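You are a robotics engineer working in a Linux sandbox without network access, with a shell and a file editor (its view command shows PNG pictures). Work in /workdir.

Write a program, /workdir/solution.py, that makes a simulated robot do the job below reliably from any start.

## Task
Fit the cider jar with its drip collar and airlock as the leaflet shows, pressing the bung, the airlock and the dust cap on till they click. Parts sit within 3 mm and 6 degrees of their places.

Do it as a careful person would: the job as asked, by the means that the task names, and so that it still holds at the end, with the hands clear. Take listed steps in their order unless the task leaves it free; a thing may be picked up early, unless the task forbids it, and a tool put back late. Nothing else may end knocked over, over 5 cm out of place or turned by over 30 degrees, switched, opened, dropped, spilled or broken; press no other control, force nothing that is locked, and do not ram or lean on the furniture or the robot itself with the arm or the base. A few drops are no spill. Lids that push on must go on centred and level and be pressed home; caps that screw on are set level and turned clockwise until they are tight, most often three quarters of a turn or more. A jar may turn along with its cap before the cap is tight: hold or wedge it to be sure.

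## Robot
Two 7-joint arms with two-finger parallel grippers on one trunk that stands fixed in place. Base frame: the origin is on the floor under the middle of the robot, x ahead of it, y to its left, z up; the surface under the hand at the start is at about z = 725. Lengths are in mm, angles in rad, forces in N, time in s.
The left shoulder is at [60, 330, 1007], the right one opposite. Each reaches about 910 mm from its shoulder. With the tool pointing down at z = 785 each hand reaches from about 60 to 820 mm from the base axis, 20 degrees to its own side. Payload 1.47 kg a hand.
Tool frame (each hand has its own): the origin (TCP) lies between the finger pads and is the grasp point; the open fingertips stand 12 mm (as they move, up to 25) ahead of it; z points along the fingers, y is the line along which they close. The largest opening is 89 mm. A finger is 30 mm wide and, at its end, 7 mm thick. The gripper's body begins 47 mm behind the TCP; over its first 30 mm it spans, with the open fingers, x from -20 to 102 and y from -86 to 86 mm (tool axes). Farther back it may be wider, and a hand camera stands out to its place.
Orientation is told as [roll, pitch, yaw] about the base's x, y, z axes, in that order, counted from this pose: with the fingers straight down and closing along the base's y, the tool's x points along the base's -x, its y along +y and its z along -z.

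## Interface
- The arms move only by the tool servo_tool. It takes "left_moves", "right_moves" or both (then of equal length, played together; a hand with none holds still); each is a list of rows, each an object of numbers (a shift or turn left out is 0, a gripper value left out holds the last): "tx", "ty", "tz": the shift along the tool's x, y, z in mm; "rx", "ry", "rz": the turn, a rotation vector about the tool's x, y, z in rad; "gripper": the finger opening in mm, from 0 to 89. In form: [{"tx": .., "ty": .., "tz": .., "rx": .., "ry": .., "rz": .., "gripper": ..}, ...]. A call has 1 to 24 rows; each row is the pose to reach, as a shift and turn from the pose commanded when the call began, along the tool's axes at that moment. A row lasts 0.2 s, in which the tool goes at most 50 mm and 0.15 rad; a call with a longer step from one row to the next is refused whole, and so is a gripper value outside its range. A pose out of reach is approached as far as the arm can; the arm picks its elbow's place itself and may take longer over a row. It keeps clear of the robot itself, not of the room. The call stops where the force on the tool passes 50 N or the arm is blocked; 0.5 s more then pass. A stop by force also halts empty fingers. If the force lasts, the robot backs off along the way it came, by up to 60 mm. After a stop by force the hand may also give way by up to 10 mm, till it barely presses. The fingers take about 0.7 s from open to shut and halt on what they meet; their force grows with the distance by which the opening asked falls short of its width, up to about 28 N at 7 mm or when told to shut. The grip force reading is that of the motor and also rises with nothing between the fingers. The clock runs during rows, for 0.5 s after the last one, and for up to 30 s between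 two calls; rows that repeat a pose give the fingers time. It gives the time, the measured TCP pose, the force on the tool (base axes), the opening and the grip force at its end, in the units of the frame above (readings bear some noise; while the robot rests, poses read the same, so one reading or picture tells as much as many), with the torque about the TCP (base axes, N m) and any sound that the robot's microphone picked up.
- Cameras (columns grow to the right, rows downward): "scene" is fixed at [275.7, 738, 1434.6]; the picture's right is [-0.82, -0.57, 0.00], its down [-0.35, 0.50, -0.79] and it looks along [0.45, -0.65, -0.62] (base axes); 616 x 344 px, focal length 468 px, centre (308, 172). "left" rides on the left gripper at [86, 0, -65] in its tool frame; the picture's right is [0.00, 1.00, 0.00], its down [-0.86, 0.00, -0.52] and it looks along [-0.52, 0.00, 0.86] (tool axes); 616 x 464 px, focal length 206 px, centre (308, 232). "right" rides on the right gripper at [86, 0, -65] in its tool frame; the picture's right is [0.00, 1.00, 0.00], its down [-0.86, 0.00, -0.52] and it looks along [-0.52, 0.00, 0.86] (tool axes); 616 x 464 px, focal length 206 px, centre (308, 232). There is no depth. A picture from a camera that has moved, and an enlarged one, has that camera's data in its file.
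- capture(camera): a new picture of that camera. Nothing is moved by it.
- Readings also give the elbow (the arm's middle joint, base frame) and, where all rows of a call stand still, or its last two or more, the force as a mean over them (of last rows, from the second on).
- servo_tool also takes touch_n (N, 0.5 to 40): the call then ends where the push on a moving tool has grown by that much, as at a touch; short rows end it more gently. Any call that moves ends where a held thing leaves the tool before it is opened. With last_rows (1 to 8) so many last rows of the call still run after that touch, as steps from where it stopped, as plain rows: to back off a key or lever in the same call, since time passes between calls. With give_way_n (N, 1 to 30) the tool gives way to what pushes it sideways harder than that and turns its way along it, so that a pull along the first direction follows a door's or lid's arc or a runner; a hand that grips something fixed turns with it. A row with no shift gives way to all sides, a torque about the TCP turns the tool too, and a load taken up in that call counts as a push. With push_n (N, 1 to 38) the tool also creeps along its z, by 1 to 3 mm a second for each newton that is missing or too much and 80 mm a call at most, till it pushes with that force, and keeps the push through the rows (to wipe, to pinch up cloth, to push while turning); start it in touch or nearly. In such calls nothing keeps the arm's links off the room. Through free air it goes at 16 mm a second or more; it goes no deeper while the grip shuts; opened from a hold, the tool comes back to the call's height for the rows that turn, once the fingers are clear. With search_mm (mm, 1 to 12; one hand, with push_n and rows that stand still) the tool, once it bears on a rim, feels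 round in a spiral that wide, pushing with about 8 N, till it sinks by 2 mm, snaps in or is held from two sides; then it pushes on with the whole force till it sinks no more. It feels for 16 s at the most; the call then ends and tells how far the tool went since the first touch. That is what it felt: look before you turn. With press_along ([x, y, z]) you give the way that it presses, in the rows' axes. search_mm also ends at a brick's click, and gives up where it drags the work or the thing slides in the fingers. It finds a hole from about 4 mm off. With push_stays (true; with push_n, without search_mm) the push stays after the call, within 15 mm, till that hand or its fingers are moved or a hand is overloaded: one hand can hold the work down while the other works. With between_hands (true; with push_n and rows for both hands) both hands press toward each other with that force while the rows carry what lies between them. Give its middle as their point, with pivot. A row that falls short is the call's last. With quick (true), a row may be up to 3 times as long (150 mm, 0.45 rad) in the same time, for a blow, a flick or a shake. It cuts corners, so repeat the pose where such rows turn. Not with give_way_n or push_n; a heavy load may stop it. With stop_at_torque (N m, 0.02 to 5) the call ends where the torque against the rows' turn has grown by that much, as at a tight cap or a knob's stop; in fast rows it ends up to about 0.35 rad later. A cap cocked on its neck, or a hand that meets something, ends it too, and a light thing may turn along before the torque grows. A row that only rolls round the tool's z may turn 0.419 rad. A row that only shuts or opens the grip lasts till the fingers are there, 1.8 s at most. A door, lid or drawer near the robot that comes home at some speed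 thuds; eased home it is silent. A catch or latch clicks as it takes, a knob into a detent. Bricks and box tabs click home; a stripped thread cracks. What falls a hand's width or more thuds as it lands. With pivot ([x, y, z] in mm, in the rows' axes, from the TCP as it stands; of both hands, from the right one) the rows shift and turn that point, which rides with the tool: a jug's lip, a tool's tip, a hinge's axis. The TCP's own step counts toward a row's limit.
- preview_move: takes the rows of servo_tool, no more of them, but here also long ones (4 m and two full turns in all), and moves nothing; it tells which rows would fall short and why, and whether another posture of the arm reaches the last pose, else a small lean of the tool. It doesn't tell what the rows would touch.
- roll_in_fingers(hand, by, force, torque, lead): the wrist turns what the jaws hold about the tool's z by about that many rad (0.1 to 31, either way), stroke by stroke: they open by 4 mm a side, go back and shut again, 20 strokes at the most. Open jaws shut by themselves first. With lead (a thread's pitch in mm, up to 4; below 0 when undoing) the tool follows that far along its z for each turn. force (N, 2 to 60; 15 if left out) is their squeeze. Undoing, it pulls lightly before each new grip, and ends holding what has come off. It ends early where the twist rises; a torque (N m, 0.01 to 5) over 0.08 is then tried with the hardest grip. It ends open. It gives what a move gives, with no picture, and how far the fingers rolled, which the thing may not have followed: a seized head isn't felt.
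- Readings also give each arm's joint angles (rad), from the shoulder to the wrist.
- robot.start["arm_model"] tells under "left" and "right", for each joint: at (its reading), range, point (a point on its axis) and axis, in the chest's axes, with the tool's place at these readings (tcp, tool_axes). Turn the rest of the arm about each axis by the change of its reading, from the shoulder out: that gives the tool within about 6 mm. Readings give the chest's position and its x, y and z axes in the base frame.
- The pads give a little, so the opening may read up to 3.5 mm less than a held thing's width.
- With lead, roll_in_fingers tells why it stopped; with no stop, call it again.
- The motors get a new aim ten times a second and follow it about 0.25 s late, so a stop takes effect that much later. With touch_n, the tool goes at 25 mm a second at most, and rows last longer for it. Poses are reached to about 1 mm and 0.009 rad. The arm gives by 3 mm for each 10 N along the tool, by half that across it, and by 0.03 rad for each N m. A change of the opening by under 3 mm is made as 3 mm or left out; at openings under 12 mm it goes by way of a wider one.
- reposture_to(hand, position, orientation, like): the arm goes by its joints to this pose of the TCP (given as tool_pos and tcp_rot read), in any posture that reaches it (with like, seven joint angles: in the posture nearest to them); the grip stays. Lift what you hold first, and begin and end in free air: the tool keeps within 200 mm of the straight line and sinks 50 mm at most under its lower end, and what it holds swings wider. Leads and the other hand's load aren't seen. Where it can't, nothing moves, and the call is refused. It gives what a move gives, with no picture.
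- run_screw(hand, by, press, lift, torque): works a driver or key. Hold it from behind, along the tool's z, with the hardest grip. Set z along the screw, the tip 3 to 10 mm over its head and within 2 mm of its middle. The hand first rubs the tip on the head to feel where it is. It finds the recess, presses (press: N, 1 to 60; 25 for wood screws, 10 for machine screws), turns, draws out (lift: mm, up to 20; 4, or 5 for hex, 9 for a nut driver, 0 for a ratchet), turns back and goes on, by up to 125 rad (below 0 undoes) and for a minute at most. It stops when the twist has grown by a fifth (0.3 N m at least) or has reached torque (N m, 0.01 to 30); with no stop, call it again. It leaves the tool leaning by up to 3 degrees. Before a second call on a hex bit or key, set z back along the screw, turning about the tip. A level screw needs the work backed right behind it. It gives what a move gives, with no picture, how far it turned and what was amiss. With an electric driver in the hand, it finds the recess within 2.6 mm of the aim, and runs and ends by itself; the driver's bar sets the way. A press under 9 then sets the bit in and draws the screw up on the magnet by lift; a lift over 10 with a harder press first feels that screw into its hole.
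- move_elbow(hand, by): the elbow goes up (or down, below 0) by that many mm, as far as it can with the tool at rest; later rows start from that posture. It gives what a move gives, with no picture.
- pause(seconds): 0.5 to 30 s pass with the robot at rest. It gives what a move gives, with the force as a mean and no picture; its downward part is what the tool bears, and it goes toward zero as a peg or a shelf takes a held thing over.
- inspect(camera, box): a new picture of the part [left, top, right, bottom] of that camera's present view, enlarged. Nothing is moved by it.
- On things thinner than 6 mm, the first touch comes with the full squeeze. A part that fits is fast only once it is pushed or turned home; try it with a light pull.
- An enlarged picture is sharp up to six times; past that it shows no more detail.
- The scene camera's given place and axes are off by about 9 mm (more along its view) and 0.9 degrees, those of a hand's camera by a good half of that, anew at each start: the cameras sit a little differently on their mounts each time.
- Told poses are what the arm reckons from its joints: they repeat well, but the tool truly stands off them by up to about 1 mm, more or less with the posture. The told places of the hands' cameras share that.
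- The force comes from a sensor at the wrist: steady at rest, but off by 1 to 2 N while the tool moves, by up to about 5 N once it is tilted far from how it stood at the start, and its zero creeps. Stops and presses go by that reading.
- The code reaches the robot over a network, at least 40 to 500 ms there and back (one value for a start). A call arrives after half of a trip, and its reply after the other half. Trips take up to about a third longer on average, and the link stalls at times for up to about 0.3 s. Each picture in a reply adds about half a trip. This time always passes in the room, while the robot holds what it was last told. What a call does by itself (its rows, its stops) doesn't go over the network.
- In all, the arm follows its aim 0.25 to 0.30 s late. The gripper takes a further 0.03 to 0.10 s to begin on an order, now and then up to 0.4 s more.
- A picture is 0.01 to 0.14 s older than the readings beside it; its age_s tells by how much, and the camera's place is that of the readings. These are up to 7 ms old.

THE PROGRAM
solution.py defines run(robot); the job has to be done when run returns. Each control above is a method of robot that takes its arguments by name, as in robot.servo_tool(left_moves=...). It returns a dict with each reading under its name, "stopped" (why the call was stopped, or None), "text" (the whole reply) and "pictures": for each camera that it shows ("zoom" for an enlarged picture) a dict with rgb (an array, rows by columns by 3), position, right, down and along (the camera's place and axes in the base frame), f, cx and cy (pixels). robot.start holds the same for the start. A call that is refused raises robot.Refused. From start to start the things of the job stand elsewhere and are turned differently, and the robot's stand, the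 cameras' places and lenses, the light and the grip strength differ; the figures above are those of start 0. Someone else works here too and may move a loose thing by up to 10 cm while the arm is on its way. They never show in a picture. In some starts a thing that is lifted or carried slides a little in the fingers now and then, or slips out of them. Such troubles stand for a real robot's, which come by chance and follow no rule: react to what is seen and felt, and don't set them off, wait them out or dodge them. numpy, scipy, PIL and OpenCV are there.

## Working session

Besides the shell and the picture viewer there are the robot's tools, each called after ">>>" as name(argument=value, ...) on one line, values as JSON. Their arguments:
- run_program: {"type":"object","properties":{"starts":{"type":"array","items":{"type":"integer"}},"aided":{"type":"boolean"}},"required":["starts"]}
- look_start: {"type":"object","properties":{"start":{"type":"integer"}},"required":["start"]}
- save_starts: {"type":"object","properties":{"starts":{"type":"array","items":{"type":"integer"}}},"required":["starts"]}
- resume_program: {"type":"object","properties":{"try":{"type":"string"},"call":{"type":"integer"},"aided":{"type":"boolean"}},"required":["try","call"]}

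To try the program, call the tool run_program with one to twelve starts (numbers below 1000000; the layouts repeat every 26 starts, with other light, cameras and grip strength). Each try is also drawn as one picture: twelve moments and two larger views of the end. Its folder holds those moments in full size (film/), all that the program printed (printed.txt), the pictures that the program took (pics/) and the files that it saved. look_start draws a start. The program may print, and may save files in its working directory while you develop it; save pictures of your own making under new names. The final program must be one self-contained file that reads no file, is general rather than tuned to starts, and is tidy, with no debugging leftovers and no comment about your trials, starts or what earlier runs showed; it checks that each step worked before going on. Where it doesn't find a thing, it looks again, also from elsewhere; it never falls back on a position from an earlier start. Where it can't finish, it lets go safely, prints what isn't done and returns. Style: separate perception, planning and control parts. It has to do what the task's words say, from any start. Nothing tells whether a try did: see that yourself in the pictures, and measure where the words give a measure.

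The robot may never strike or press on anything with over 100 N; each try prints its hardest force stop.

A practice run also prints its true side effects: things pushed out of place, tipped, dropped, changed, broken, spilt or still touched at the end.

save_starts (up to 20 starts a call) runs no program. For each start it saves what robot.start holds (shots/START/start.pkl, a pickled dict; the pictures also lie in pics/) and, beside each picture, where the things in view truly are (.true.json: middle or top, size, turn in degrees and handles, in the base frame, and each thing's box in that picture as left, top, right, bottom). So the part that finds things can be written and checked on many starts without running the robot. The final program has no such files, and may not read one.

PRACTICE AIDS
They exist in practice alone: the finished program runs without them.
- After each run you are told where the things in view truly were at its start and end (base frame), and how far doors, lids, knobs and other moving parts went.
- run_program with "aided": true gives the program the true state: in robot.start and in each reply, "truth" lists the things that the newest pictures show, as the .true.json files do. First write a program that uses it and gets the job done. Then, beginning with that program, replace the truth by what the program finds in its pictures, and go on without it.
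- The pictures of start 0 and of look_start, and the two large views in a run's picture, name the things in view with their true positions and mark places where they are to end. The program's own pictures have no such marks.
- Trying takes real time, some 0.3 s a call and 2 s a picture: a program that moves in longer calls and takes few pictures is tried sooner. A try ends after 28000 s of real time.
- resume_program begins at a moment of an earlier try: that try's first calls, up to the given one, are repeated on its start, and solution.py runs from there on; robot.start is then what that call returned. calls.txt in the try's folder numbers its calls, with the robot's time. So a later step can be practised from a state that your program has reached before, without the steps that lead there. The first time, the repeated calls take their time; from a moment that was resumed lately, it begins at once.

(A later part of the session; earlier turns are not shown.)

```bash
cd /workdir; cat dev/src/g_bench.py; cat dev/src/f_hand.py
```

```text
# ======================================================================================
# Control: both arms at the bench, and what they know of it
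# ======================================================================================

SURE = 15.0         # the evidence that a fit needs to be believed


class Bench:
    """Sends one arm at a time over the table, the other one parked, and finds things with it."""

    def __init__(self, robot):
        self.hands = [Hand(robot, side) for side in ("left", "right")]
        self.lookouts = list(itertools.product(self.hands, LOOKOUTS))
        self.tints = {}
        self.survey = None
        self.jar = None
        self.fitted = []

    @property
    def stack(self):
        """The jar and the parts that are home on it."""
        return [seated(shape, self.jar) for shape in (JAR, *self.fitted)] if self.jar else []

    @property
    def carrier(self):
        return next((hand for hand in self.hands if hand.held), None)

    @property
    def clicks(self):
        return sum(hand.clicks for hand in self.hands)

    def other(self, hand):
        return self.hands[hand is self.hands[0]]

    def planner(self, hand, *bodies):
        spheres = parked_spheres(self.other(hand).chain)
        return Planner(hand.chain, Obstacles(self.survey, [*self.stack, *bodies], spheres))

    def go_to_spot(self, hand, spot):
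        goal = post(hand.chain, spot)
        if np.abs(hand.posture - goal).max() < 0.1:
            return
        if spot is not PARK:
            self.go_to_spot(self.other(hand), PARK)
        route = self.survey and self.planner(hand).route(hand.posture, goal, hand.opening, hand.held)
        if not route and hand.pose[2, 3] < TALLEST + 35:
            hand.move(raised(hand.pose, TALLEST + 45 - hand.pose[2, 3]), touch=8)
        hand.travel(route or in_stages([hand.posture, goal]))

    def go_near(self, hand, stance, tool, opening, *bodies):
        """Travels to a tool pose near a stance; tells whether there was a way."""
        route = self.planner(hand, *bodies).route_to(hand.posture, stance, tool, opening, hand.held)
        if route is None:
            return False
        self.go_to_spot(self.other(hand), PARK)
        if not hand.held:
            hand.grip(opening)
        hand.travel(route)
        return True

    def reach_for(self, body, holds, opening, height):
        """Takes the handiest arm to a height above where it has a body on the jar at one of some
        poses in its tool frame; gives the hand and the stance."""
        clear = upright(body.shape, body.foot + 6 * UP)
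        options = [(hand, stance) for hand in self.hands for hold in holds
                   for stance in self.planner(hand, body).placings(hold, [clear], (opening,))[:3]]
        for hand, stance in sorted(options, key=lambda option: option[1].cost):
            if self.go_near(hand, stance, raised(stance.tool, height), WIDE, body):
                return hand, stance
        raise Setback("no arm gets at the top of the jar")

    def park(self):
        for hand in self.hands:
            self.go_to_spot(hand, PARK)

    def calibrate(self):
        self.park()
        for hand in self.hands:
            for spot in LOOKOUTS:
                self.go_to_spot(hand, spot)
                if hand.calibrate():
                    break

    def look_round(self):
        """Surveys the table from all lookouts and finds the jar."""
        sortings = []
        for hand, spot in self.lookouts:
            self.go_to_spot(hand, spot)
            if not hand.held and hand.opening < 65:
                hand.grip(WIDE)
            view = hand.view()
            if hand not in self.tints:
                self.tints[hand] = table_tint(view)
            sortings.append(Colours(view, self.tints[hand]))
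        self.survey, self.jar = Survey(sortings), None
        loads = [PARTS[:len(self.fitted) + more] for more in (0, 1)]
        self.jar = self._search(JAR, lambda view, place: recognise_jar(view, place, loads))
        if self.jar is None:
            raise Setback("the jar was not found")
        self.survey.spot(PARTS[len(self.fitted) + bool(self.carrier):], self.stack)

    def find_on_table(self, shape):
        """A part on the table, or None."""
        return self._search(shape, lambda view, place: recognise_part(view, shape, place, self.stack))

    def find_on_jar(self, shape, hand=None):
        """A part on the jar, or None: as a hand sees it from where it is, else from right above."""
        home = seated(shape, self.jar)
        if hand is None:
            highest = upright(shape, home.at(SEATS[shape].depth))
            hand, _ = self.reach_for(highest, [sighting_hold(shape)], WIDE, 0)
        view = hand.close_view(home.top, 110)
        return self._confirmed(hand, view, *recognise_on_jar(view, home, self.stack))

    def _search(self, shape, recognise):
        """Looks closely at a thing's likely places, from one lookout after another."""
        height = JAR.height + 8 * len(self.fitted) if shape is JAR else 15.0
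        for rank, place in itertools.product(range(3), self.survey.places.get(shape, ())):
            point = np.append(place[:2], TABLE + height)
            hand, spot = self.lookouts[self.survey.best_views(shape, point, self.stack)[rank]]
            self.go_to_spot(hand, spot)
            view = hand.close_view(point, 130)
            body = self._confirmed(hand, view, *recognise(view, place))
            if body:
                self.survey.clear(body)
                return body
        return None

    def _confirmed(self, hand, view, body, fit):
        """A fitted body if both its edges and its colour bear it out, else None."""
        coloured = colour_share(view, self.tints[hand], body, self.stack) > 0.25
        return body if fit.evidence > SURE and coloured else None

# ======================================================================================
# Control: one arm with its gripper and camera
# ======================================================================================

class Setback(Exception):
    """A step did not go as planned."""


class Hand:
    """Carries out moves and takes pictures; raises Setback where a move is cut short."""

    def __init__(self, robot, side):
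        self.robot, self.side = robot, side
        self.chain = Chain(robot.start["arm_model"][side], robot.start["chest position"])
        self.reply = robot.start
        self.mount = CAMERA
        self.bias = pose()              # the tool as pictures place it, against the readings
        self.free_force = np.zeros(3)
        self.held = None                # the part between the fingers, in the tool frame
        self.sounds = ""
        self.clicks = 0                 # fits heard to snap in, less those heard to pop out

    def reading(self, name):
        return np.array(self.reply[f"{self.side}_{name}"], float)

    @property
    def pose(self):
        axes = Rotation.from_euler("xyz", self.reading("tcp_rot")).as_matrix() @ FINGERS_DOWN
        return pose(self.reading("tool_pos"), axes) @ self.bias

    @property
    def posture(self):
        return self.reading("joint angles") * self.chain.signs

    @property
    def opening(self):
        return float(self.reading("gripper_width"))

    def _call(self, control, **arguments):
        """Runs a control of the robot; tells whether it ended at a touch that was asked for."""
        try:
            self.reply = control(**arguments)
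        except self.robot.Refused as refusal:
            raise Setback(f"a move was refused: {refusal}") from refusal
        heard = self.reply.get("heard") or ""
        self.sounds += heard
        self.clicks += heard.count("snap") - heard.count("pop")
        if self.held and self.opening < 2 * self.held.shape.radius - 6:
            self.held = None
            raise Setback("it left the fingers")
        reason = self.reply["stopped"]
        if reason and "as much as was asked" not in reason:
            raise Setback(reason)
        return bool(reason)

    def _servo(self, rows, **options):
        return self._call(self.robot.servo_tool, **{f"{self.side}_moves": rows}, **options)

    @staticmethod
    def _row(shift, spin=(0.0, 0.0, 0.0)):
        return dict(zip(("tx", "ty", "tz", "rx", "ry", "rz"), map(float, (*shift, *spin))))

    def travel(self, postures):
        self.bias = pose()
        for posture in postures:
            tool = self.chain.tool(posture)
            angles = Rotation.from_matrix(tool[:3, :3] @ FINGERS_DOWN).as_euler("xyz")
            self._call(self.robot.reposture_to, hand=self.side, position=tool[:3, 3].tolist(),
                       orientation=angles.tolist(), like=(posture * self.chain.signs).tolist())

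    def move(self, target, stride=15.0, touch=None):
        """Goes straight to a pose, `stride` mm to a row; tells whether a touch ended the move."""
        distance, angle = gap(self.pose, target)
        count = max(1, math.ceil(distance / stride), math.ceil(angle / 0.06))
        if count > 22:
            middle, = between(self.pose, target, [0.5])
            return self.move(middle, stride, touch) or self.move(target, stride, touch)
        change = inverse(self.pose) @ target
        shares = [*np.arange(1, count) / count, 1, 1, 1]
        rows = [self._row(share * change[:3, 3], share * turn_vector(change[:3, :3]))
                for share in shares]
        return self._servo(rows, **({"touch_n": touch} if touch else {}))

    def withdraw(self, distance=HOVER):
        self.move(shifted(self.pose, distance * way_out(self.pose)))

    def nudge(self, shift):
        """Shifts the pose last asked for, in base axes; gives the push on the tool at the end."""
        self._servo([self._row(np.asarray(shift, float) @ self.pose[:3, :3])] * 3)
        return self.reading("mean force") - self.free_force

    def tare(self):
        """Takes the present force as that of free air, and starts to listen anew."""
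        self.free_force = self.free_force + self.nudge((0, 0, 0))
        self.sounds = ""

    def push(self, floor, limit, click=np.inf):
        """Pushes down in steps till a click, a height or a force, most gently where the click is
        due; gives the shift that takes the load off again.

        A sideways force would lever the bung out, so the steps give way to it, and they lean
        toward the shoulder, from which the yielding joints let the tool drift."""
        inward = unit((self.chain.shoulder - self.pose[:3, 3]) * (1, 1, 0))
        asked, force = self.pose[:3, 3], np.zeros(3)
        for _ in range(70):
            if self.heard("snap", "pop") or self.pose[2, 3] < floor or force[2] > limit:
                break
            depth = 0.6 if click < force[2] < click + 6 else 1.5
            step = 0.22 * force * (1, 1, 0) + depth * (0.15 * inward - UP)
            asked, force = asked + step, self.nudge(step)
        return self.pose[:3, 3] - asked

    def sink(self, floor):
        """Goes down to a height by feel, letting light contacts guide it, till a click at most."""
        for _ in range(4):
            if not self.move(raised(self.pose, floor - self.pose[2, 3]), 2.0, touch=3):
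                break
            touched = self.pose[2, 3]
            if touched < floor + 4 or self.heard("snap"):
                break
            self.nudge(self.push(touched - 3, 6.0))
            if self.pose[2, 3] > touched - 2:
                break

    def heard(self, *sounds):
        return any(sound in self.sounds for sound in sounds)

    def grip(self, opening):
        self._servo([{"gripper": float(np.clip(opening, 0, FULL_OPENING))}])

    def grasp(self, held):
        width = 2 * held.shape.radius
        self.grip(width - 9)
        if not width - 6 < self.opening < width + 2.5:
            self.grip(width + PLAY)
            raise Setback("the fingers did not close on it")
        self.held = held

    def release(self):
        width, self.held = 2 * self.held.shape.radius, None
        self.grip(width + PLAY)

    def view(self):
        return self._seen(self.robot.capture(camera=self.side)["pictures"][self.side])

    def close_view(self, point, size):
        """An enlarged view of about `size` mm round a point."""
        return self._seen(self._enlarged(point, size))

    def outlook(self, tool):
        """A view that tells what lies in sight from a tool pose, without a true picture."""
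        picture = taken_from(self.robot.start["pictures"][self.side], tool)
        return View(picture, self.mount, self.opening)

    def _seen(self, picture):
        view = View(picture, self.mount, self.opening + 0.1)
        self.bias = self.bias @ inverse(self.pose) @ view.tool
        return view

    def _enlarged(self, point, size):
        whole = self.outlook(self.pose)
        height = whole.size[1]
        half = whole.size / height * np.clip(size * whole.scale(point) / 2, height / 14, height / 2 - 1)
        centre = np.clip(whole.project(point), half, whole.size - half)
        box = [int(edge) for edge in (*(centre - half), *(centre + half))]
        return self.robot.inspect(camera=self.side, box=box)["pictures"]["zoom"]

    def calibrate(self):
        """Finds where the camera truly sits; tells whether the pictures bore that out."""
        pictures, openings = [], []
        for opening in (25, 70):
            self.grip(opening)
            pictures.append(self._enlarged(apply(self.pose, (0, 0, 5)), max(65, opening + 15)))
            openings.append(self.opening + 0.1)
        self.mount, fit = calibrate_mount(pictures, openings)
        return fit.support > 0.55
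```

```bash
cd /workdir; cat dev/src/a_geometry.py dev/src/b_fit.py
```

```text
"""Fit the cider jar with its drip collar, bung, airlock, float and dust cap.

Lengths are in mm, angles in rad and forces in N. Poses are 4 x 4 matrices in the base frame
unless a name says otherwise. The file has five parts: geometry, perception, planning, control
and the job itself.
"""
import contextlib
import copy
import itertools
import math
from dataclasses import dataclass
from functools import cached_property, lru_cache

import cv2
import numpy as np
from scipy.spatial.transform import Rotation

# ======================================================================================
# Geometry: poses, the shapes of the parts and the shape of the hand
# ======================================================================================

TABLE = 725.0
UP = np.array([0.0, 0.0, 1.0])
FINGERS_DOWN = np.diag([-1.0, 1.0, -1.0])
FULL_OPENING = 89.0


def unit(v):
    v = np.asarray(v, float)
    return v / (np.linalg.norm(v, axis=-1, keepdims=True) + 1e-12)


def heading(angle):
    return np.array([math.cos(angle), math.sin(angle), 0.0])


def bearing(v):
    return math.atan2(v[1], v[0])


def angle_between(a, b):
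    return math.acos(np.clip(unit(a) @ unit(b), -1.0, 1.0))


def turn(vector):
    """The rotation matrix of a rotation vector."""
    return cv2.Rodrigues(np.array(vector, float))[0]


def turn_vector(matrix):
    return Rotation.from_matrix(matrix).as_rotvec()


def pose(position=(0.0, 0.0, 0.0), axes=None):
    result = np.eye(4)
    result[:3, 3] = position
    if axes is not None:
        result[:3, :3] = axes
    return result


def inverse(frame):
    return pose(-frame[:3, :3].T @ frame[:3, 3], frame[:3, :3].T)


def shifted(frame, shift):
    return pose(frame[:3, 3] + shift, frame[:3, :3])


def raised(frame, height):
    return shifted(frame, height * UP)


def turned_about(pivot, vector):
    """The motion that turns things about a point."""
    axes = turn(vector)
    return pose(pivot - axes @ pivot, axes)


def apply(frame, points):
    return np.asarray(points, float) @ frame[:3, :3].T + frame[:3, 3]


def between(start, end, shares):
    """Poses on the straight way from one pose to another."""
    spin = turn_vector(start[:3, :3].T @ end[:3, :3])
    return [pose(start[:3, 3] + share * (end[:3, 3] - start[:3, 3]),
                 start[:3, :3] @ turn(share * spin)) for share in shares]


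def gap(start, end):
    """The distance and the angle between two poses."""
    cosine = (np.trace(start[:3, :3].T @ end[:3, :3]) - 1) / 2
    return np.linalg.norm(end[:3, 3] - start[:3, 3]), math.acos(np.clip(cosine, -1.0, 1.0))


def leaning(azimuth, tilt):
    """Tool axes with the fingers leaning toward an azimuth and the camera on that side."""
    out = heading(azimuth)
    x = math.sin(tilt) * UP + math.cos(tilt) * out
    z = math.sin(tilt) * out - math.cos(tilt) * UP
    return np.column_stack([x, np.cross(z, x), z])


@dataclass(frozen=True, eq=False)
class Shape:
    """A solid of revolution, the way up it stands on the finished jar."""
    name: str
    profile: tuple          # (radius, height) corners, counter-clockwise
    rings: tuple            # (radius, height) of the edges that show in a picture
    stripe: tuple = None    # (radius, height) of a dark line round it

    @cached_property
    def radius(self):
        return max(r for r, _ in self.profile)

    @cached_property
    def height(self):
        return max(z for _, z in self.profile)

    @cached_property
    def _section(self):
        image = np.zeros((int(10 * self.height) + 21, int(10 * self.radius) + 11), np.uint8)
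        cv2.fillPoly(image, [np.round(10 * np.array(self.profile)).astype(np.int32) + (0, 10)], 1)
        return cv2.erode(image, np.ones((3, 3), np.uint8)).astype(bool)

    def contains(self, r, z):
        rows, columns = self._section.shape
        return self._section[np.clip(10 * z + 10.5, 0, rows - 1).astype(int),
                             np.clip(10 * r + 0.5, 0, columns - 1).astype(int)]

    @cached_property
    def _distances(self):
        image = np.ones((int(2 * self.height) + 401, int(2 * self.radius) + 201), np.uint8)
        outer = [(0.0, 0.0)] + self.outside + [(0.0, self.height)]
        cv2.fillPoly(image, [np.round(2 * np.array(outer)).astype(np.int32) + (0, 200)], 0)
        return (cv2.distanceTransform(image, cv2.DIST_L2, 5)
                - cv2.distanceTransform(1 - image, cv2.DIST_L2, 5)) / 2

    def distance(self, r, z):
        """The distance to the solid with its hollows filled; it levels off at 100 mm."""
        rows, columns = self._distances.shape
        return self._distances[np.clip(2 * z + 200.5, 0, rows - 1).astype(int),
                               np.clip(2 * r + 0.5, 0, columns - 1).astype(int)]

    @cached_property
    def outside(self):
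        """The corners of the outer wall, from the bottom up."""
        heights = [z for _, z in self.profile]
        first = len(heights) - 1 - heights[::-1].index(0) if heights[-1] else 1
        return list(self.profile[first:heights.index(self.height) + 1])


JAR = Shape(
    "cider jar",
    ((0, 0), (72, 0), (76, 4), (76, 92), (73, 106), (65, 119), (52, 129), (37, 135.5), (22, 139),
     (22, 163.5), (20.5, 165), (17.9, 165), (16.4, 163.5), (16.4, 130), (0, 130)),
    rings=((22, 163.5), (20.5, 165), (17.9, 165), (16.4, 163.5)))
COLLAR = Shape(
    "drip collar",
    ((24, 0), (28, 0), (29, 1), (29, 15), (28, 16), (24, 16), (23, 15), (23, 1)),
    rings=((29, 1), (29, 15), (28, 16), (24, 16), (23, 15), (23, 1)))
BUNG = Shape(
    "bung",
    ((5.2, 0), (14.35, 0), (18.65, 34), (6.7, 34), (5.2, 32.5)),
    rings=((5.2, 0), (14.35, 0), (18.65, 34), (6.7, 34), (5.2, 32.5)))
AIRLOCK = Shape(
    "airlock",
    ((0, 0), (4, 0), (5, 2), (5, 30.3), (18.5, 30.3), (18.5, 85), (16.3, 85), (16.3, 33), (0, 33)),
    rings=((4, 0), (18.5, 30.3), (18.5, 85), (16.3, 85)),
    stripe=(18.6, 54.3))
FLOAT = Shape(
    "float",
    ((11, 0), (12.5, 0), (12.5, 38.5), (11, 40), (0, 40), (0, 38), (11, 38)),
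    rings=((11, 0), (12.5, 0), (12.5, 38.5), (11, 40)))
CAP = Shape(
    "dust cap",
    ((19, 0), (22, 0), (22, 12.8), (20.8, 14), (0, 14), (0, 12), (19, 12)),
    rings=((19, 0), (22, 0), (22, 12.8), (20.8, 14)))
PARTS = (COLLAR, BUNG, AIRLOCK, FLOAT, CAP)


@dataclass(frozen=True, eq=False)
class Body:
    """A shape somewhere: the middle of its lower end and the direction of its upper end."""
    shape: Shape
    foot: np.ndarray
    axis: np.ndarray

    def at(self, height):
        return self.foot + height * self.axis

    @property
    def centre(self):
        return self.at(self.shape.height / 2)

    @property
    def top(self):
        return self.at(self.shape.height)

    @property
    def tilt(self):
        return angle_between(self.axis, UP)

    def moved(self, motion):
        return Body(self.shape, apply(motion, self.foot), motion[:3, :3] @ self.axis)

    def polar(self, points):
        """The points' distances from the axis and their heights along it."""
        offset = points - self.foot
        z = offset @ self.axis
        return np.sqrt(np.maximum(np.einsum("...i,...i", offset, offset) - z * z, 0.0)), z

    def distance(self, points):
        return self.shape.distance(*self.polar(points))

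    def circle(self, radius, height, count):
        """Points on a circle round the axis, and its tangents there."""
        a = unit(np.cross(self.axis, (0.31, 0.83, 0.46)))
        b = np.cross(self.axis, a)
        angles = np.linspace(0, 2 * math.pi, count, endpoint=False)[:, None]
        return (self.at(height) + radius * (np.cos(angles) * a + np.sin(angles) * b),
                np.cos(angles) * b - np.sin(angles) * a)


def upright(shape, foot):
    return Body(shape, np.array(foot, float), UP)


@dataclass(frozen=True)
class Seat:
    """Where a part belongs, and how it is put there."""
    host: Shape         # the thing that it goes into or over
    height: float       # of its lower end above the table
    depth: float        # of its lower end under the host's top
    free: float         # so much of its lower end must be clear of the fingers
    pitch: float        # the angle between fingers and part that suits best
    force: float        # it clicks home at a little more than this; 0 where it rests loose


SEATS = {
    COLLAR: Seat(JAR, 138.0, 27.0, 2.0, 0.1, 0.0),
    BUNG: Seat(JAR, 150.0, 15.0, 20.0, 0.1, 18.0),
    AIRLOCK: Seat(BUNG, 154.5, 29.5, 42.0, 1.4, 13.0),
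    FLOAT: Seat(AIRLOCK, 187.0, 52.5, 28.0, 0.45, 0.0),
    CAP: Seat(AIRLOCK, 228.0, 11.5, 1.5, 0.45, 7.0),
}


def seated(shape, jar):
    return jar if shape is JAR else upright(shape, jar.at(SEATS[shape].height))


def fingertip(opening):
    """How far the fingertips stand ahead of the TCP; the fingers swing on 55 mm links."""
    return math.sqrt(55.0 ** 2 - (opening / 2 - 8.9) ** 2) - 29.95


def finger_boxes(opening):
    """(lowest corner, highest corner) of the fingers and their links, in the tool frame."""
    tip, y = fingertip(opening), opening / 2
    one_side = [((-15.5, y, tip - 40), (15.5, y + 7, tip)),
                ((-9, y + 5, tip - 45), (9, y + 14, tip - 13)),
                ((-16, y + 3, tip - 62), (16, y + 26, tip - 38))]
    return one_side + [((x0, -y1, z0), (x1, -y0, z1)) for (x0, y0, z0), (x1, y1, z1) in one_side]


PALM = ((-22, -55, -100), (22, 55, -47))
CAMERA = pose((86, 0, -65), np.array([[0, 1, 0], [-0.8564, 0, -0.5163], [-0.5163, 0, 0.8564]]).T)


# ======================================================================================
# Perception: camera views and the fitting of shapes to their edges
# ======================================================================================

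CAMERA_KEYS = ("right", "down", "along", "position")


def taken_from(picture, tool):
    """A hand camera's picture with the camera data that it would have at another tool pose."""
    return {**picture, **dict(zip(CAMERA_KEYS, (tool @ CAMERA)[:3].T))}


class View:
    """A picture from a hand camera, whose true pose in the tool frame is `mount`."""

    def __init__(self, picture, mount, opening):
        told = np.column_stack([picture[key] for key in CAMERA_KEYS])
        self.tool = pose(told[:, 3], told[:, :3]) @ inverse(CAMERA)
        self.frame = self.tool @ mount
        self.eye = self.frame[:3, 3]
        self.f = picture["f"]
        self.centre = np.array([picture["cx"], picture["cy"]]) - 0.5
        self.rgb = picture["rgb"]
        self.size = np.array(self.rgb.shape[1::-1])
        self.opening = opening

    def project(self, points):
        local = (points - self.eye) @ self.frame[:3, :3]
        return local[..., :2] / np.maximum(local[..., 2:], 1.0) * self.f + self.centre

    def onto_level(self, pixels, height):
        """Where the rays through some pixels meet a level plane."""
        slopes = (np.asarray(pixels, float) - self.centre) / self.f
        rays = np.concatenate([slopes, np.ones_like(slopes[..., :1])], -1) @ self.frame[:3, :3].T
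        return self.eye + rays * (height - self.eye[2]) / np.minimum(rays[..., 2:], -1e-3)

    def scale(self, point):
        """Pixels to a millimetre at a point."""
        return self.f / max((point - self.eye) @ self.frame[:3, 2], 1.0)

    def shows(self, pixels, border=4):
        return ((pixels >= border) & (pixels <= self.size - 1 - border)).all(-1)

    def look_up(self, image, pixels):
        index = np.clip(pixels + 0.5, 0, self.size - 1).astype(int)
        return image[index[..., 1], index[..., 0]]

    @cached_property
    def smooth(self):
        return cv2.GaussianBlur(self.rgb.astype(np.float32), (0, 0), 1.1)

    @cached_property
    def _edge_tensor(self):
        gx, gy = (cv2.Sobel(self.smooth, cv2.CV_32F, *order) / 8 for order in ((1, 0), (0, 1)))
        xx, xy, yy = (gx * gx).sum(-1), (gx * gy).sum(-1), (gy * gy).sum(-1)
        return np.dstack([xx - yy, 2 * xy]) / (np.sqrt(xx + yy)[..., None] + 4.0) ** 2

    def edge_field(self, blur):
        """Edge strength and direction (as cosine and sine of the doubled angle), spread out."""
        return cv2.GaussianBlur(self._edge_tensor, (0, 0), max(blur, 0.6))

    def sample(self, pixels):
        return cv2.remap(self.smooth, pixels.astype(np.float32), None, cv2.INTER_LINEAR,
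                         borderMode=cv2.BORDER_REPLICATE)


@dataclass(frozen=True)
class Edges:
    """Points where a picture should show an edge, or a dark line, along a tangent."""
    points: np.ndarray
    tangents: np.ndarray
    dark: np.ndarray

    def __getitem__(self, keep):
        return Edges(self.points[keep], self.tangents[keep], self.dark[keep])

    def moved(self, motion):
        return Edges(apply(motion, self.points), self.tangents @ motion[:3, :3].T, self.dark)

    def in_picture(self, view):
        """The pixels and the edge normals there."""
        pixels = view.project(self.points)
        along = unit(view.project(self.points + 0.1 * self.tangents) - pixels)
        return pixels, along[:, ::-1] * (1, -1)


def joined_edges(pieces):
    return Edges(np.vstack([points for points, _, _ in pieces]),
                 np.vstack([np.broadcast_to(unit(tangents), points.shape)
                            for points, tangents, _ in pieces]),
                 np.concatenate([np.full(len(points), dark) for points, _, dark in pieces]))


def body_edges(body, eye):
    """A body's rings and the straight outlines of its walls, as seen from an eye."""
    shape = body.shape
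    pieces = [(*body.circle(r, z, int(12 + 2.5 * r)), False) for r, z in shape.rings]
    if shape.stripe:
        pieces.append((*body.circle(*shape.stripe, 90), True))
    distance, level = body.polar(eye)
    toward = unit(eye - body.at(level))
    for (r0, z0), (r1, z1) in zip(shape.outside, shape.outside[1:]):
        if z1 - z0 < 8 or r0 > 40:
            continue
        cosine = (r0 + (r1 - r0) * (level - z0) / (z1 - z0)) / max(distance, 1e-3)
        if abs(cosine) > 0.97:
            continue
        for side in (1, -1):
            out = cosine * toward + side * math.sqrt(1 - cosine ** 2) * np.cross(body.axis, toward)
            low, high = body.at(z0) + r0 * out, body.at(z1) + r1 * out
            shares = np.linspace(0.08, 0.92, int((z1 - z0) / 1.6))[:, None]
            pieces.append((low + shares * (high - low), high - low, False))
    return joined_edges(pieces)


def hidden_by_bodies(points, eye, bodies):
    rays = unit(eye - points)
    hidden = np.zeros(len(points), bool)
    for body in bodies:
        bound = math.hypot(body.shape.radius, body.shape.height / 2)
        nearest = np.einsum("ij,ij->i", body.centre - points, rays)
        miss = np.linalg.norm(points + nearest[:, None] * rays - body.centre, axis=1)
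        near = np.flatnonzero((miss < bound) & (nearest > -bound) & ~hidden)
        steps = np.maximum(nearest[near, None] + np.linspace(-bound, bound, 90), 0.7)
        samples = points[near, None] + steps[..., None] * rays[near, None]
        hidden[near] = body.shape.contains(*body.polar(samples)).any(1)
    return hidden


def hidden_by_hand(points, eye, tool, opening):
    to_tool = inverse(tool)
    start = apply(to_tool, eye)
    rays = apply(to_tool, points) - start + 1e-9
    hidden = np.zeros(len(points), bool)
    for low, high in finger_boxes(opening) + [PALM]:
        a, b = (np.array(low) - 0.6 - start) / rays, (np.array(high) + 0.6 - start) / rays
        hidden |= np.minimum(a, b).max(1) < np.minimum(np.maximum(a, b).min(1), 1.0)
    return hidden


def in_sight(view, points, bodies):
    """Which points lie in the picture with neither the hand nor some bodies before them."""
    seen = view.shows(view.project(points)) & ~hidden_by_hand(points, view.eye, view.tool, view.opening)
    seen[seen] = ~hidden_by_bodies(points[seen], view.eye, bodies)
    return seen


def visible_edges(view, bodies, others=()):
    """The edges of some bodies that neither they, the hand nor other bodies hide."""
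    pieces = [body_edges(body, view.eye) for body in bodies]
    edges = Edges(*(np.concatenate([getattr(piece, field) for piece in pieces])
                    for field in ("points", "tangents", "dark")))
    return edges[in_sight(view, edges.points, [*bodies, *others])]


def match_edges(view, edges, width):
    """The nearest strong edge across each model edge: pixels, normals, offsets and weights."""
    pixels, normals = edges.in_picture(view)
    steps = np.arange(-width - 0.5, width + 0.51, 0.25)
    colours = view.sample(pixels[:, None] + normals[:, None] * steps[:, None])
    strength = np.linalg.norm(colours[:, 4:] - colours[:, :-4], axis=-1)
    brightness = colours.mean(-1)[edges.dark]
    strength[edges.dark] = (brightness.max(1, keepdims=True) - brightness[:, 2:-2]) / 2
    steps = steps[2:-2]
    peaks = np.zeros_like(strength)
    inner = strength[:, 1:-1]
    peaks[:, 1:-1] = inner * ((inner >= strength[:, :-2]) & (inner >= strength[:, 2:]))
    best = (peaks / (peaks + 8) * np.exp(-0.5 * (steps / width) ** 2)).argmax(1)
    found = peaks[np.arange(len(best)), best]
    return pixels, normals, steps[best], np.clip((found - 1.5) / 5, 0, 1)


@dataclass(frozen=True)
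class Freedom:
    """One way in which a fit may move a model: a shift or a turn, up to some amount."""
    twist: np.ndarray
    reach: float
    step: float


def slide(direction, reach, step=1.0):
    return Freedom(np.concatenate([direction, np.zeros(3)]), reach, step)


def swing(direction, reach, step=0.04):
    return Freedom(np.concatenate([np.zeros(3), direction]), reach, step)


@dataclass(frozen=True)
class Fit:
    motion: np.ndarray
    support: float      # the share of the model's visible edges that the picture confirms
    count: int          # how many edge points were visible

    @property
    def evidence(self):
        """Above zero where more edges speak for the model than against it."""
        return self.count * (self.support - 0.45)


class EdgeFitter:
    """Moves a model, by a grid search and then by least squares, onto the edges in some views.

    `edges_of(view, motion)` gives the model's visible edges after a motion.
    """

    def __init__(self, views, edges_of, pivot, freedoms):
        self.views, self.edges_of, self.pivot = views, edges_of, pivot
        self.twists = np.array([freedom.twist for freedom in freedoms])
        self.reach = np.array([freedom.reach for freedom in freedoms])
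        self.step = np.array([freedom.step for freedom in freedoms])

    def best(self, tries=4):
        fits = [self._refine(amounts) for amounts in self._search(tries)]
        return max(fits, key=lambda fit: fit.support, default=Fit(np.eye(4), 0.0, 0))

    def _motion(self, amounts):
        twist = amounts @ self.twists
        return shifted(turned_about(self.pivot, twist[3:]), twist[:3])

    def _search(self, tries):
        counts = (self.reach / self.step).astype(int)
        grid = np.array(list(itertools.product(*(range(-n, n + 1) for n in counts))))
        twists = (grid * self.step) @ self.twists
        turns = Rotation.from_rotvec(twists[:, 3:]).as_matrix().transpose(0, 2, 1)
        scores = np.zeros(len(grid))
        for view in self.views:
            edges = self.edges_of(view, np.eye(4))
            if len(edges.points) < 12:
                continue
            edges = edges[::1 + len(edges.points) // 200]
            nx, ny = edges.in_picture(view)[1].T
            direction = np.column_stack([nx * nx - ny * ny, 2 * nx * ny])
            field = view.edge_field(0.5 * self.step[0] * view.scale(self.pivot))
            for part in np.array_split(np.arange(len(grid)), 1 + len(grid) // 2000):
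                points = (edges.points - self.pivot) @ turns[part]
                pixels = view.project(points + (self.pivot + twists[part, :3])[:, None])
                agreement = (view.look_up(field, pixels) * direction).sum(-1)
                scores[part] += np.sqrt(np.maximum(agreement, 0)).sum(1)
        starts = []
        while len(starts) < tries and scores.max() > 0:
            cell = grid[scores.argmax()]
            starts.append(cell * self.step)
            scores[np.abs(grid - cell).max(1) <= 1] = 0
        return starts

    def _refine(self, amounts):
        for width in (1.0, 0.7, 0.45, 0.3):
            visible = [self.edges_of(view, self._motion(amounts)) for view in self.views]
            if sum(len(edges.points) for edges in visible) < 12:
                return Fit(self._motion(amounts), 0.0, 0)
            for _ in range(2):
                rows, errors, weights = self._linearise(visible, amounts, width)
                prior = np.diag(1 / self.reach ** 2)
                change = np.linalg.solve(rows.T @ (rows * weights[:, None]) + 4 * prior,
                                         rows.T @ (errors * weights) - 4 * prior @ amounts)
                step = self._motion(amounts + change) @ inverse(self._motion(amounts))
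                visible = [edges.moved(step) for edges in visible]
                amounts = amounts + change
        _, _, weights = self._linearise(visible, amounts, 0.3)
        return Fit(self._motion(amounts), float(weights.mean()), len(weights))

    def _linearise(self, visible, amounts, width):
        pivot = apply(self._motion(amounts), self.pivot)
        rows, errors, weights = [], [], []
        for view, edges in zip(self.views, visible):
            if not len(edges.points):
                continue
            span = max(width * view.scale(pivot), 2.5)
            pixels, normals, offsets, found = match_edges(view, edges, span)
            flow = self.twists[:, None, :3] + np.cross(self.twists[:, None, 3:], edges.points - pivot)
            rows.append(((view.project(edges.points + 1e-3 * flow) - pixels) * normals).sum(-1).T * 1e3)
            errors.append(offsets)
            weights.append(found / (1 + (offsets / (0.5 * span)) ** 2))
        return np.vstack(rows), np.concatenate(errors), np.concatenate(weights)


def fit_bodies(views, bodies, freedoms, others=(), tries=4):
    """Fits bodies that move as one; gives them moved, and the fit."""
    def edges_of(view, motion):
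        return visible_edges(view, [body.moved(motion) for body in bodies], others)

    fit = EdgeFitter(views, edges_of, bodies[0].centre, freedoms).best(tries)
    return [body.moved(fit.motion) for body in bodies], fit


def finger_edges(opening):
    """The outlines of the fingers that the hand's own camera sees, in the tool frame."""
    lines = (((-15.25, 0.05, -6), (-15.25, 0.05, -32), 20),
             ((-10, 0.05, -1.04), (10, 0.05, -1.04), 16),
             ((15.45, 7.04, -4), (15.45, 7.04, -14), 12),
             ((14.45, 3, -1.22), (14.45, 6, -1.22), 12),
             ((15.45, 3, -39.85), (15.45, 6, -39.85), 8))
    pieces = []
    for side, (start, end, count) in itertools.product((1, -1), lines):
        points = (np.linspace(start, end, count) + (0, opening / 2, fingertip(opening))) * (1, side, 1)
        pieces.append((points, points[1] - points[0], False))
    return joined_edges(pieces)


def calibrate_mount(pictures, openings):
    """Finds a hand camera's true pose from pictures of its own fingers; gives it and the fit."""
    def edges_of(view, motion):
        edges = finger_edges(view.opening).moved(motion)
        return edges[view.shows(view.project(edges.points))]

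    mount = CAMERA
    for reach in (11.0, 0.9):
        views = [View(taken_from(picture, pose()), mount, opening)
                 for picture, opening in zip(pictures, openings)]
        freedoms = ([slide(axis, reach) for axis in np.eye(3)]
                    + [swing(axis, 0.012) for axis in np.eye(3)])
        fit = EdgeFitter(views, edges_of, np.zeros(3), freedoms).best()
        mount = inverse(fit.motion) @ mount
    return mount, fit
```

```bash
cd /workdir; cat dev/src/c_find.py; cat dev/rec.py
```

```text
# ======================================================================================
# Perception: finding the things on the table
# ======================================================================================

COLOURS = {     # ranges of hue (degrees), saturation and lightness, all counted from the table's
    JAR: ((40, 58), (0.55, 1.4), (-0.9, 0.7)),
    COLLAR: ((10, 46), (0.14, 0.80), (-2.0, -0.2)),
    BUNG: ((22, 42), (0.80, 2.0), (-0.9, 0.7)),
    AIRLOCK: ((-180, 180), (0.0, 0.32), (0.18, 1.1)),
    FLOAT: ((62, 90), (0.70, 2.5), (-0.8, 0.8)),
    CAP: ((-8, 21), (0.70, 2.0), (-1.0, 0.6)),
}
CELL = 5.0
GRID = np.stack(np.meshgrid(np.arange(250, 1151, CELL), np.arange(-750, 901, CELL),
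                            indexing="ij"), -1)
TALLEST = 1005.0


def on_level(points, height):
    return np.concatenate([points, np.full_like(points[..., :1], height)], -1)


def in_grid(image, points):
    """The values of a map of the table under some points."""
    index = np.clip((points[..., :2] - GRID[0, 0]) / CELL + 0.5, 0, np.subtract(image.shape[:2], 1))
    return image[index[..., 0].astype(int), index[..., 1].astype(int)]


def disc(radius):
    size = 2 * int(radius / CELL + 0.5) + 1
    return cv2.getStructuringElement(cv2.MORPH_ELLIPSE, (size, size))


def tints(view):
    """Red over green and green over blue, as logarithms, and the lightness."""
    logs = np.log(cv2.GaussianBlur(view.rgb.astype(np.float32), (0, 0), 0.7) + 4)
    return -np.diff(logs), logs.mean(-1)


def table_tint(view):
    """The table's colour, from a view of the space in front of the robot."""
    pixels = view.project(on_level(GRID[40:100, 90:210].reshape(-1, 2), TABLE))
    samples = view.look_up(tints(view)[0], pixels[view.shows(pixels)])[::8]
    neighbours = np.linalg.norm(samples[:, None] - samples, axis=-1) < 0.06
    return np.median(samples[neighbours[neighbours.sum(1).argmax()]], axis=0)


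def hue_and_saturation(tint):
    red, green = np.moveaxis(tint, -1, 0)
    return np.degrees(np.arctan2(green, red)), np.hypot(red, green)


def has_colour(shape, *channels):
    return np.all([(low <= values) & (values <= high)
                   for values, (low, high) in zip(channels, COLOURS[shape])], axis=0)


def colour_share(view, table, body, others):
    """The share of a body's visible surface that has its colour."""
    corners = np.array(body.shape.profile, float)
    middles = (corners + np.roll(corners, 1, axis=0)) / 2
    points = np.vstack([body.circle(r, z, 30)[0] for r, z in middles if r > 0])
    points = points[in_sight(view, points, [body, *others])]
    if not len(points):
        return 0.0
    tint = view.look_up(tints(view)[0], view.project(points)) - table
    return has_colour(body.shape, *hue_and_saturation(tint)).mean()


class Colours:
    """Sorts the pixels of a view from above by their colour."""

    def __init__(self, view, table):
        self.view = view
        self.scale = view.scale(view.onto_level(view.centre, TABLE))
        tint, light = tints(view)
        self.hue, self.saturation = hue_and_saturation(tint - table)
        plain = (self.saturation < 0.12).astype(np.float32)
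        small = [cv2.GaussianBlur(cv2.resize(image, None, fx=1 / 8, fy=1 / 8,
                                             interpolation=cv2.INTER_AREA), (0, 0), 7 * self.scale)
                 for image in (plain * light, plain)]
        self.light = light - cv2.resize(small[0] / (small[1] + 1e-9), tuple(view.size))
        table = (self.saturation < 0.14) & (self.light < 0.18) & (self.light > -0.75)
        table = cv2.morphologyEx(table.astype(np.uint8), cv2.MORPH_OPEN, np.ones((5, 5)))
        self.table = self._patches(table, 2500, np.inf)

    def _patches(self, mask, least, most):
        """A mask's connected patches within a range of areas, in square mm of the table."""
        _, labels, stats, _ = cv2.connectedComponentsWithStats(mask.astype(np.uint8))
        areas = stats[:, cv2.CC_STAT_AREA] / self.scale ** 2
        return ((areas > least) & (areas < most))[labels] & (labels > 0)

    def of(self, shape):
        """The pixels that have a thing's colour, in patches of about its size."""
        mask = has_colour(shape, self.hue, self.saturation, self.light)
        if shape is AIRLOCK:        # greener than white paper
            mask &= (self.hue > 54) & (self.hue < 130) & (self.saturation > 0.05)
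        if shape in (COLLAR, AIRLOCK):
            mask &= cv2.dilate(self.saturation, np.ones((7, 7))) < 0.85
        area = shape.radius * (math.pi * shape.radius + shape.height)
        return self._patches(mask, 0.04 * area, (8 if shape is JAR else 2.2) * area)

    def mapped(self, mask, points):
        """A mask's values where some points fall in the picture."""
        pixels = self.view.project(points)
        return self.view.look_up(mask, pixels) & self.view.shows(pixels, 2)


class Survey:
    """What several views from above tell: where the table is bare, how high anything that
    covers it can be, and where the things of the job may be."""

    def __init__(self, sortings):
        self.sortings = sortings
        bare = np.any([colours.mapped(colours.table, on_level(GRID, TABLE))
                       for colours in sortings], axis=0)
        wide = cv2.morphologyEx(bare.astype(np.uint8), cv2.MORPH_OPEN, disc(45)).astype(bool)
        self.low, self.high = GRID[wide].min(0), GRID[wide].max(0)
        self.bare = bare & self._over_table(GRID)
        self.heights = np.where(self.bare, TABLE, TALLEST)
        for height in np.arange(TABLE + 10, TALLEST, 10):
            unknown = self.heights == TALLEST
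            self.heights[unknown] = np.where(self._seen_through(GRID[unknown], height), height, TALLEST)
        self.places = {JAR: self._places_of(JAR, [])}

    def spot(self, shapes, stack):
        """Notes the likely places of some loose parts, leaving out what the jar covers."""
        self.places.update({shape: self._places_of(shape, stack) for shape in shapes})
        for shape in shapes:
            for place in self.places[shape][:1]:
                self._level_off(shape, place, stack)

    def _level_off(self, shape, place, stack):
        """Gives the map a part's own height: views overstate it, and see through the airlock."""
        distance = np.linalg.norm(GRID - place[:2], axis=-1)
        height = TABLE + min(shape.height, 40.0) + 5
        self.heights[(distance < shape.radius + 12) & (self.heights > height)] = height
        if shape is AIRLOCK:
            self.heights[(distance < 70) & self.bare & (self._votes(shape, 18.0, stack) > 0)] = height

    def clear(self, body):
        """Takes a thing whose pose is known off the map."""
        near = body.distance(on_level(GRID, min(body.centre[2], TABLE + 40))) < 12
        _, labels = cv2.connectedComponents((self.heights > TABLE).astype(np.uint8))
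        patch = np.isin(labels, labels[near & (labels > 0)])
        reach = math.hypot(body.shape.radius, body.shape.height / 2) + 18
        alone = not (patch & (np.linalg.norm(GRID - body.centre[:2], axis=-1) > reach)).any()
        self.heights[near | (patch & alone)] = TABLE

    def best_views(self, shape, point, stack):
        """The views by number, those with the nearest and clearest sight of a thing first."""
        ring = upright(shape, point).circle(32.0, 0.0, 16)[0]

        def drawback(colours):
            view = colours.view
            clear = (colours.mapped(colours.table | colours.of(shape), ring)
                     & view.shows(view.project(ring), 20) & in_sight(view, ring, stack))
            return np.linalg.norm(point - view.eye) - 500 * clear.mean()

        return np.argsort([drawback(colours) for colours in self.sortings])

    def _over_table(self, points):
        return ((points[..., :2] >= self.low) & (points[..., :2] <= self.high)).all(-1)

    def _seen_through(self, places, height):
        points = on_level(places, height)
        return np.any([colours.mapped(colours.table, points) & self._over_table(
            colours.view.onto_level(colours.view.project(points), TABLE))
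            for colours in self.sortings], axis=0)

    def _votes(self, shape, height, stack):
        """How many views show a thing's colour over each cell."""
        points, votes = on_level(GRID, TABLE + height), 0.0
        for colours in self.sortings:
            shown = colours.mapped(colours.of(shape), points)
            shown[shown] = ~hidden_by_bodies(points[shown], colours.view.eye, stack)
            votes = votes + shown
        return votes

    def _places_of(self, shape, stack):
        """The likeliest places of a thing, the best first: of its colour, with table round it."""
        height, radius = (120.0, 50.0) if shape is JAR else (12.0, shape.radius)
        votes = self._votes(shape, height, stack)
        if shape is not AIRLOCK:
            votes *= np.where(self.heights >= TABLE + height, 1.0, 0.3)
        votes *= np.where(self.heights < TABLE + height + 130, 1.0, 0.3) * self._over_table(GRID)
        inner, rim = disc(radius), disc(radius + 40) - np.pad(disc(radius + 25), 3)
        scores = (cv2.filter2D(votes, -1, inner / inner.sum())
                  * (0.05 + cv2.filter2D(1.0 * self.bare, -1, rim / rim.sum())) ** 2)
        places = []
        while len(places) < 4 and scores.max() > 0.02:
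            place = GRID[np.unravel_index(scores.argmax(), scores.shape)]
            places.append(np.append(place, TABLE + height))
            scores[np.linalg.norm(GRID - place, axis=-1) < shape.radius + shape.height / 2 + 15] = 0
        return places


def lying(shape, place, azimuth):
    """A part on its side, its middle over a place and its upper end toward an azimuth."""
    (r0, z0), (r1, z1) = max(zip(shape.outside, shape.outside[1:]), key=lambda w: w[1][1] - w[0][1])
    slope = math.atan2(r1 - r0, z1 - z0)
    axis = math.cos(slope) * heading(azimuth) + math.sin(slope) * UP
    level = TABLE + r0 * math.cos(slope) + (shape.height / 2 - z0) * math.sin(slope)
    return Body(shape, np.append(place[:2], level) - shape.height / 2 * axis, axis)


def standing(shape, place, way=1):
    """A part on the table: right way up for `way` 1, upside down for -1."""
    return Body(shape, np.append(place[:2], TABLE + (way < 0) * shape.height), way * UP)


def refit_resting(view, body, others, reach, twist=0.12, tries=4):
    """Fits a part that rests on the table, searching `reach` mm round where it was."""
    step = max(1.0, reach / 9)
    if abs(body.axis[2]) > 0.7:
        freedoms = [slide(axis, reach, step) for axis in np.eye(3)[:2]]
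    else:
        along = heading(bearing(body.axis))
        freedoms = [slide(np.cross(UP, along), reach, step), swing(UP, twist, 0.06 * step),
                    slide(along, reach * max(1.0, body.shape.height / 50), step)]
    (body,), fit = fit_bodies([view], [body], freedoms + [slide(UP, 2.0, 3.0)], others, tries)
    return body, fit


def best_of(fits):
    return max(fits, key=lambda pair: pair[1].evidence)


def recognise_part(view, shape, place, others):
    """The resting pose near a place that best explains a close view, and its fit."""
    guesses = [standing(shape, place, way) for way in ((1,) if shape is COLLAR else (1, -1))]
    for azimuth in np.arange(12) * math.pi / 6:
        guesses.append(lying(shape, place - 15 * (shape is AIRLOCK) * heading(azimuth), azimuth))
    fits = [refit_resting(view, guess, others, 15.0, 0.3, 2) for guess in guesses]
    fits.sort(key=lambda pair: -pair[1].evidence)
    return best_of(refit_resting(view, body, others, 3.0) for body, _ in fits[:4])


def recognise_jar(view, place, loads):
    """The jar near a place, bearing one of some sets of parts, and its fit."""
    fits = []
    for parts, x, y in itertools.product(loads, (-11, 0, 11), (-11, 0, 11)):
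        jar = standing(JAR, place + (x, y, 0))
        fits.append(fit_upright(view, [seated(shape, jar) for shape in (JAR, *parts)], [], 7.0, 2))
    (jar, *_), fit = best_of(fits)
    return standing(JAR, jar.foot), fit


def recognise_on_jar(view, home, others):
    """A part in its seat or caught above it, and its fit."""
    found = fit_freely(view, home, others, 4.0, 0.1)
    if found[1].support > 0.7:
        return found
    heights = np.linspace(0, SEATS[home.shape].depth, 4)[1:]
    caught = [fit_freely(view, upright(home.shape, home.at(height)), others, 12.0, 0.45)
              for height in heights]
    return best_of([found, *caught])


def fit_in_hand(view, held, reach=5.0, twist=0.16):
    """Fits a part between the fingers, which may have slid, turned or been squashed there."""
    tool = view.tool
    x, y, z = tool[:3, :3].T
    body = held.moved(tool)
    squash = min(1.0, (view.opening + 0.5) / (2 * held.shape.radius)) if held.shape is BUNG else 1.0
    widened = copy.copy(view)
    widened.opening = view.opening / squash

    def edges_of(view, motion):
        moved = body.moved(motion)
        edges = visible_edges(widened, [moved])
        across = (edges.points - moved.centre) @ y
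        return Edges(edges.points - (1 - squash) * across[:, None] * y, edges.tangents, edges.dark)

    step = max(1.0, reach / 8)
    freedoms = [slide(x, reach, step), slide(z, reach, step), slide(y, 0.9),
                swing(y, twist, 0.04 * step), swing(np.cross(y, body.axis), 0.03)]
    fit = EdgeFitter([view], edges_of, body.centre, freedoms).best()
    return body.moved(inverse(tool) @ fit.motion), fit


def fit_upright(view, bodies, others, reach, tries=4):
    """Fits things that stand on one another, searching `reach` mm to all sides."""
    freedoms = [slide(axis, reach) for axis in np.eye(3)[:2]] + [slide(UP, 2.0, 3.0)]
    return fit_bodies([view], bodies, freedoms, others, tries)


def fit_freely(view, body, others, reach, twist):
    """Fits a part that may be shifted and tilted any way."""
    a, b = np.linalg.svd(body.axis[None])[2][1:]
    freedoms = ([slide(axis, reach, max(1.0, reach / 4)) for axis in np.eye(3)]
                + [swing(axis, twist, max(0.06, twist / 3)) for axis in (a, b)])
    (body,), fit = fit_bodies([view], [body], freedoms, others)
    return body, fit



# ---------------------------------------------------------------- dev recorder
import pickle as _pickle, time as _time, sys as _sys
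np.set_printoptions(precision=2, suppress=True, linewidth=190)
_LOG = []; _VIEWS = []; _OUT = open('trace.txt', 'w'); _T0 = _time.time()
def _say(*a): print('%3d' % (len(_LOG) - 1), *a, file=_OUT, flush=True)
_print = print
def print(*a, **k):
    _print(*a, **k)
    if not k: _say('!!!', *a)
class _Rec:
    def __init__(self, robot):
        self._r = robot; self.Refused = robot.Refused; self.start = robot.start
        _LOG.append(('start', {}, robot.start))
    def __getattr__(self, name):
        f = getattr(self._r, name)
        def call(**kw):
            r = f(**kw); _LOG.append((name, kw, {**r, 'pictures': {k: {**p, 'rgb': None} for k, p in r.get('pictures', {}).items()}}))
            if r.get('heard') or r.get('stopped'): _say('    <<', r.get('heard') or '', (r.get('stopped') or '')[:60])
            return r
        return call
def _truth(shape):
    for _, _, r in _LOG[::-1][:1]:
        for t in r.get('truth', []):
            if t['name'] == shape.name: return np.array(t['centre'], float)
def _overlay(v, bs, others=()):
    im = v.rgb[:, :, ::-1].copy(); e = visible_edges(v, bs, others)
    if len(e.points):
        px, n, o, f = match_edges(v, e, 2.5)
        for u, oo, ff in zip(px, o, f): cv2.circle(im, tuple(np.round(u).astype(int)), 1, (0, 255, 0) if abs(oo) < 1 and ff > .6 else (0, 255, 255) if ff > .6 else (0, 0, 255), -1)
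    return im
_DEPTH = [0]
def _wrapfit(name):
    f = globals()[name]
    def g(view, *a, **k):
        _DEPTH[0] += 1; t = _time.time()
        try: b, fit = f(view, *a, **k)
        finally: _DEPTH[0] -= 1
        if not _DEPTH[0]:
            bs = b if isinstance(b, list) else [b]; x = ''
            if name == 'fit_in_hand':
                x = 'shift %s turn %.1f' % (b.centre - a[0].centre, math.degrees(angle_between(b.axis, a[0].axis))); bs = [b.moved(view.tool)]
            tr = _truth(bs[0].shape)
            _say('   ', name, bs[0].shape.name, bs[0].centre, bs[0].axis, 'sup %.2f n %d ev %.0f' % (fit.support, fit.count, fit.evidence), x, '' if tr is None else 'ERR %s' % (bs[0].centre - tr), '%.1fs' % (_time.time() - t))
            cv2.imwrite('o%03d_%s.jpg' % (len(_LOG) - 1, name), _overlay(view, bs))
        return b, fit
    globals()[name] = g
for _n in 'recognise_part recognise_jar recognise_on_jar refit_resting fit_in_hand fit_upright fit_freely'.split(): _wrapfit(_n)
def _wrapm(cls, name, post=None):
    f = getattr(cls, name)
    def g(self, *a, **k):
        if not post: _say(name, *[x.shape.name if isinstance(x, Body) else x.name if isinstance(x, Shape) else x.side if isinstance(x, Hand) else '' for x in a], 't=%.0f real %.0f' % (next(r['time_s'] for _, _, r in _LOG[::-1] if 'time_s' in r), _time.time() - _T0))
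        r = f(self, *a, **k)
        if post: post(self, a, r)
        return r
    setattr(cls, name, g)
for _n in 'fetch pick deliver insert lower press reseat set_down back_off finish'.split(): _wrapm(Job, _n)
for _n in 'look_round find_on_jar find_on_table'.split(): _wrapm(Bench, _n)
_wrapm(Hand, 'nudge', lambda s, a, r: _say('      nudge', np.array(a[0], float), 'at', s.pose[:3, 3], 'F', r))
_wrapm(Hand, 'grip', lambda s, a, r: _say('      grip', s.side, '%.1f -> %.1f' % (a[0], s.opening), s.reading('grip_force')))
_wrapm(Hand, 'calibrate', lambda s, a, r: _say('calibrate', r, s.mount[:3, 3]))
_seen = Hand._seen
def _seen2(self, picture):
    v = _seen(self, picture); _VIEWS.append((len(_LOG) - 1, self.side, {a: b for a, b in v.__dict__.items() if a != 'rgb'})); return v
Hand._seen = _seen2
_run = run
def run(robot):
    try: _run(_Rec(robot))
    finally:
        _LOG[0] = ('start', {}, {**_LOG[0][2], 'pictures': {k: {**p, 'rgb': None} for k, p in _LOG[0][2]['pictures'].items()}})
        _pickle.dump(_LOG, open('calls.pkl', 'wb')); _pickle.dump(_VIEWS, open('views.pkl', 'wb'))
```

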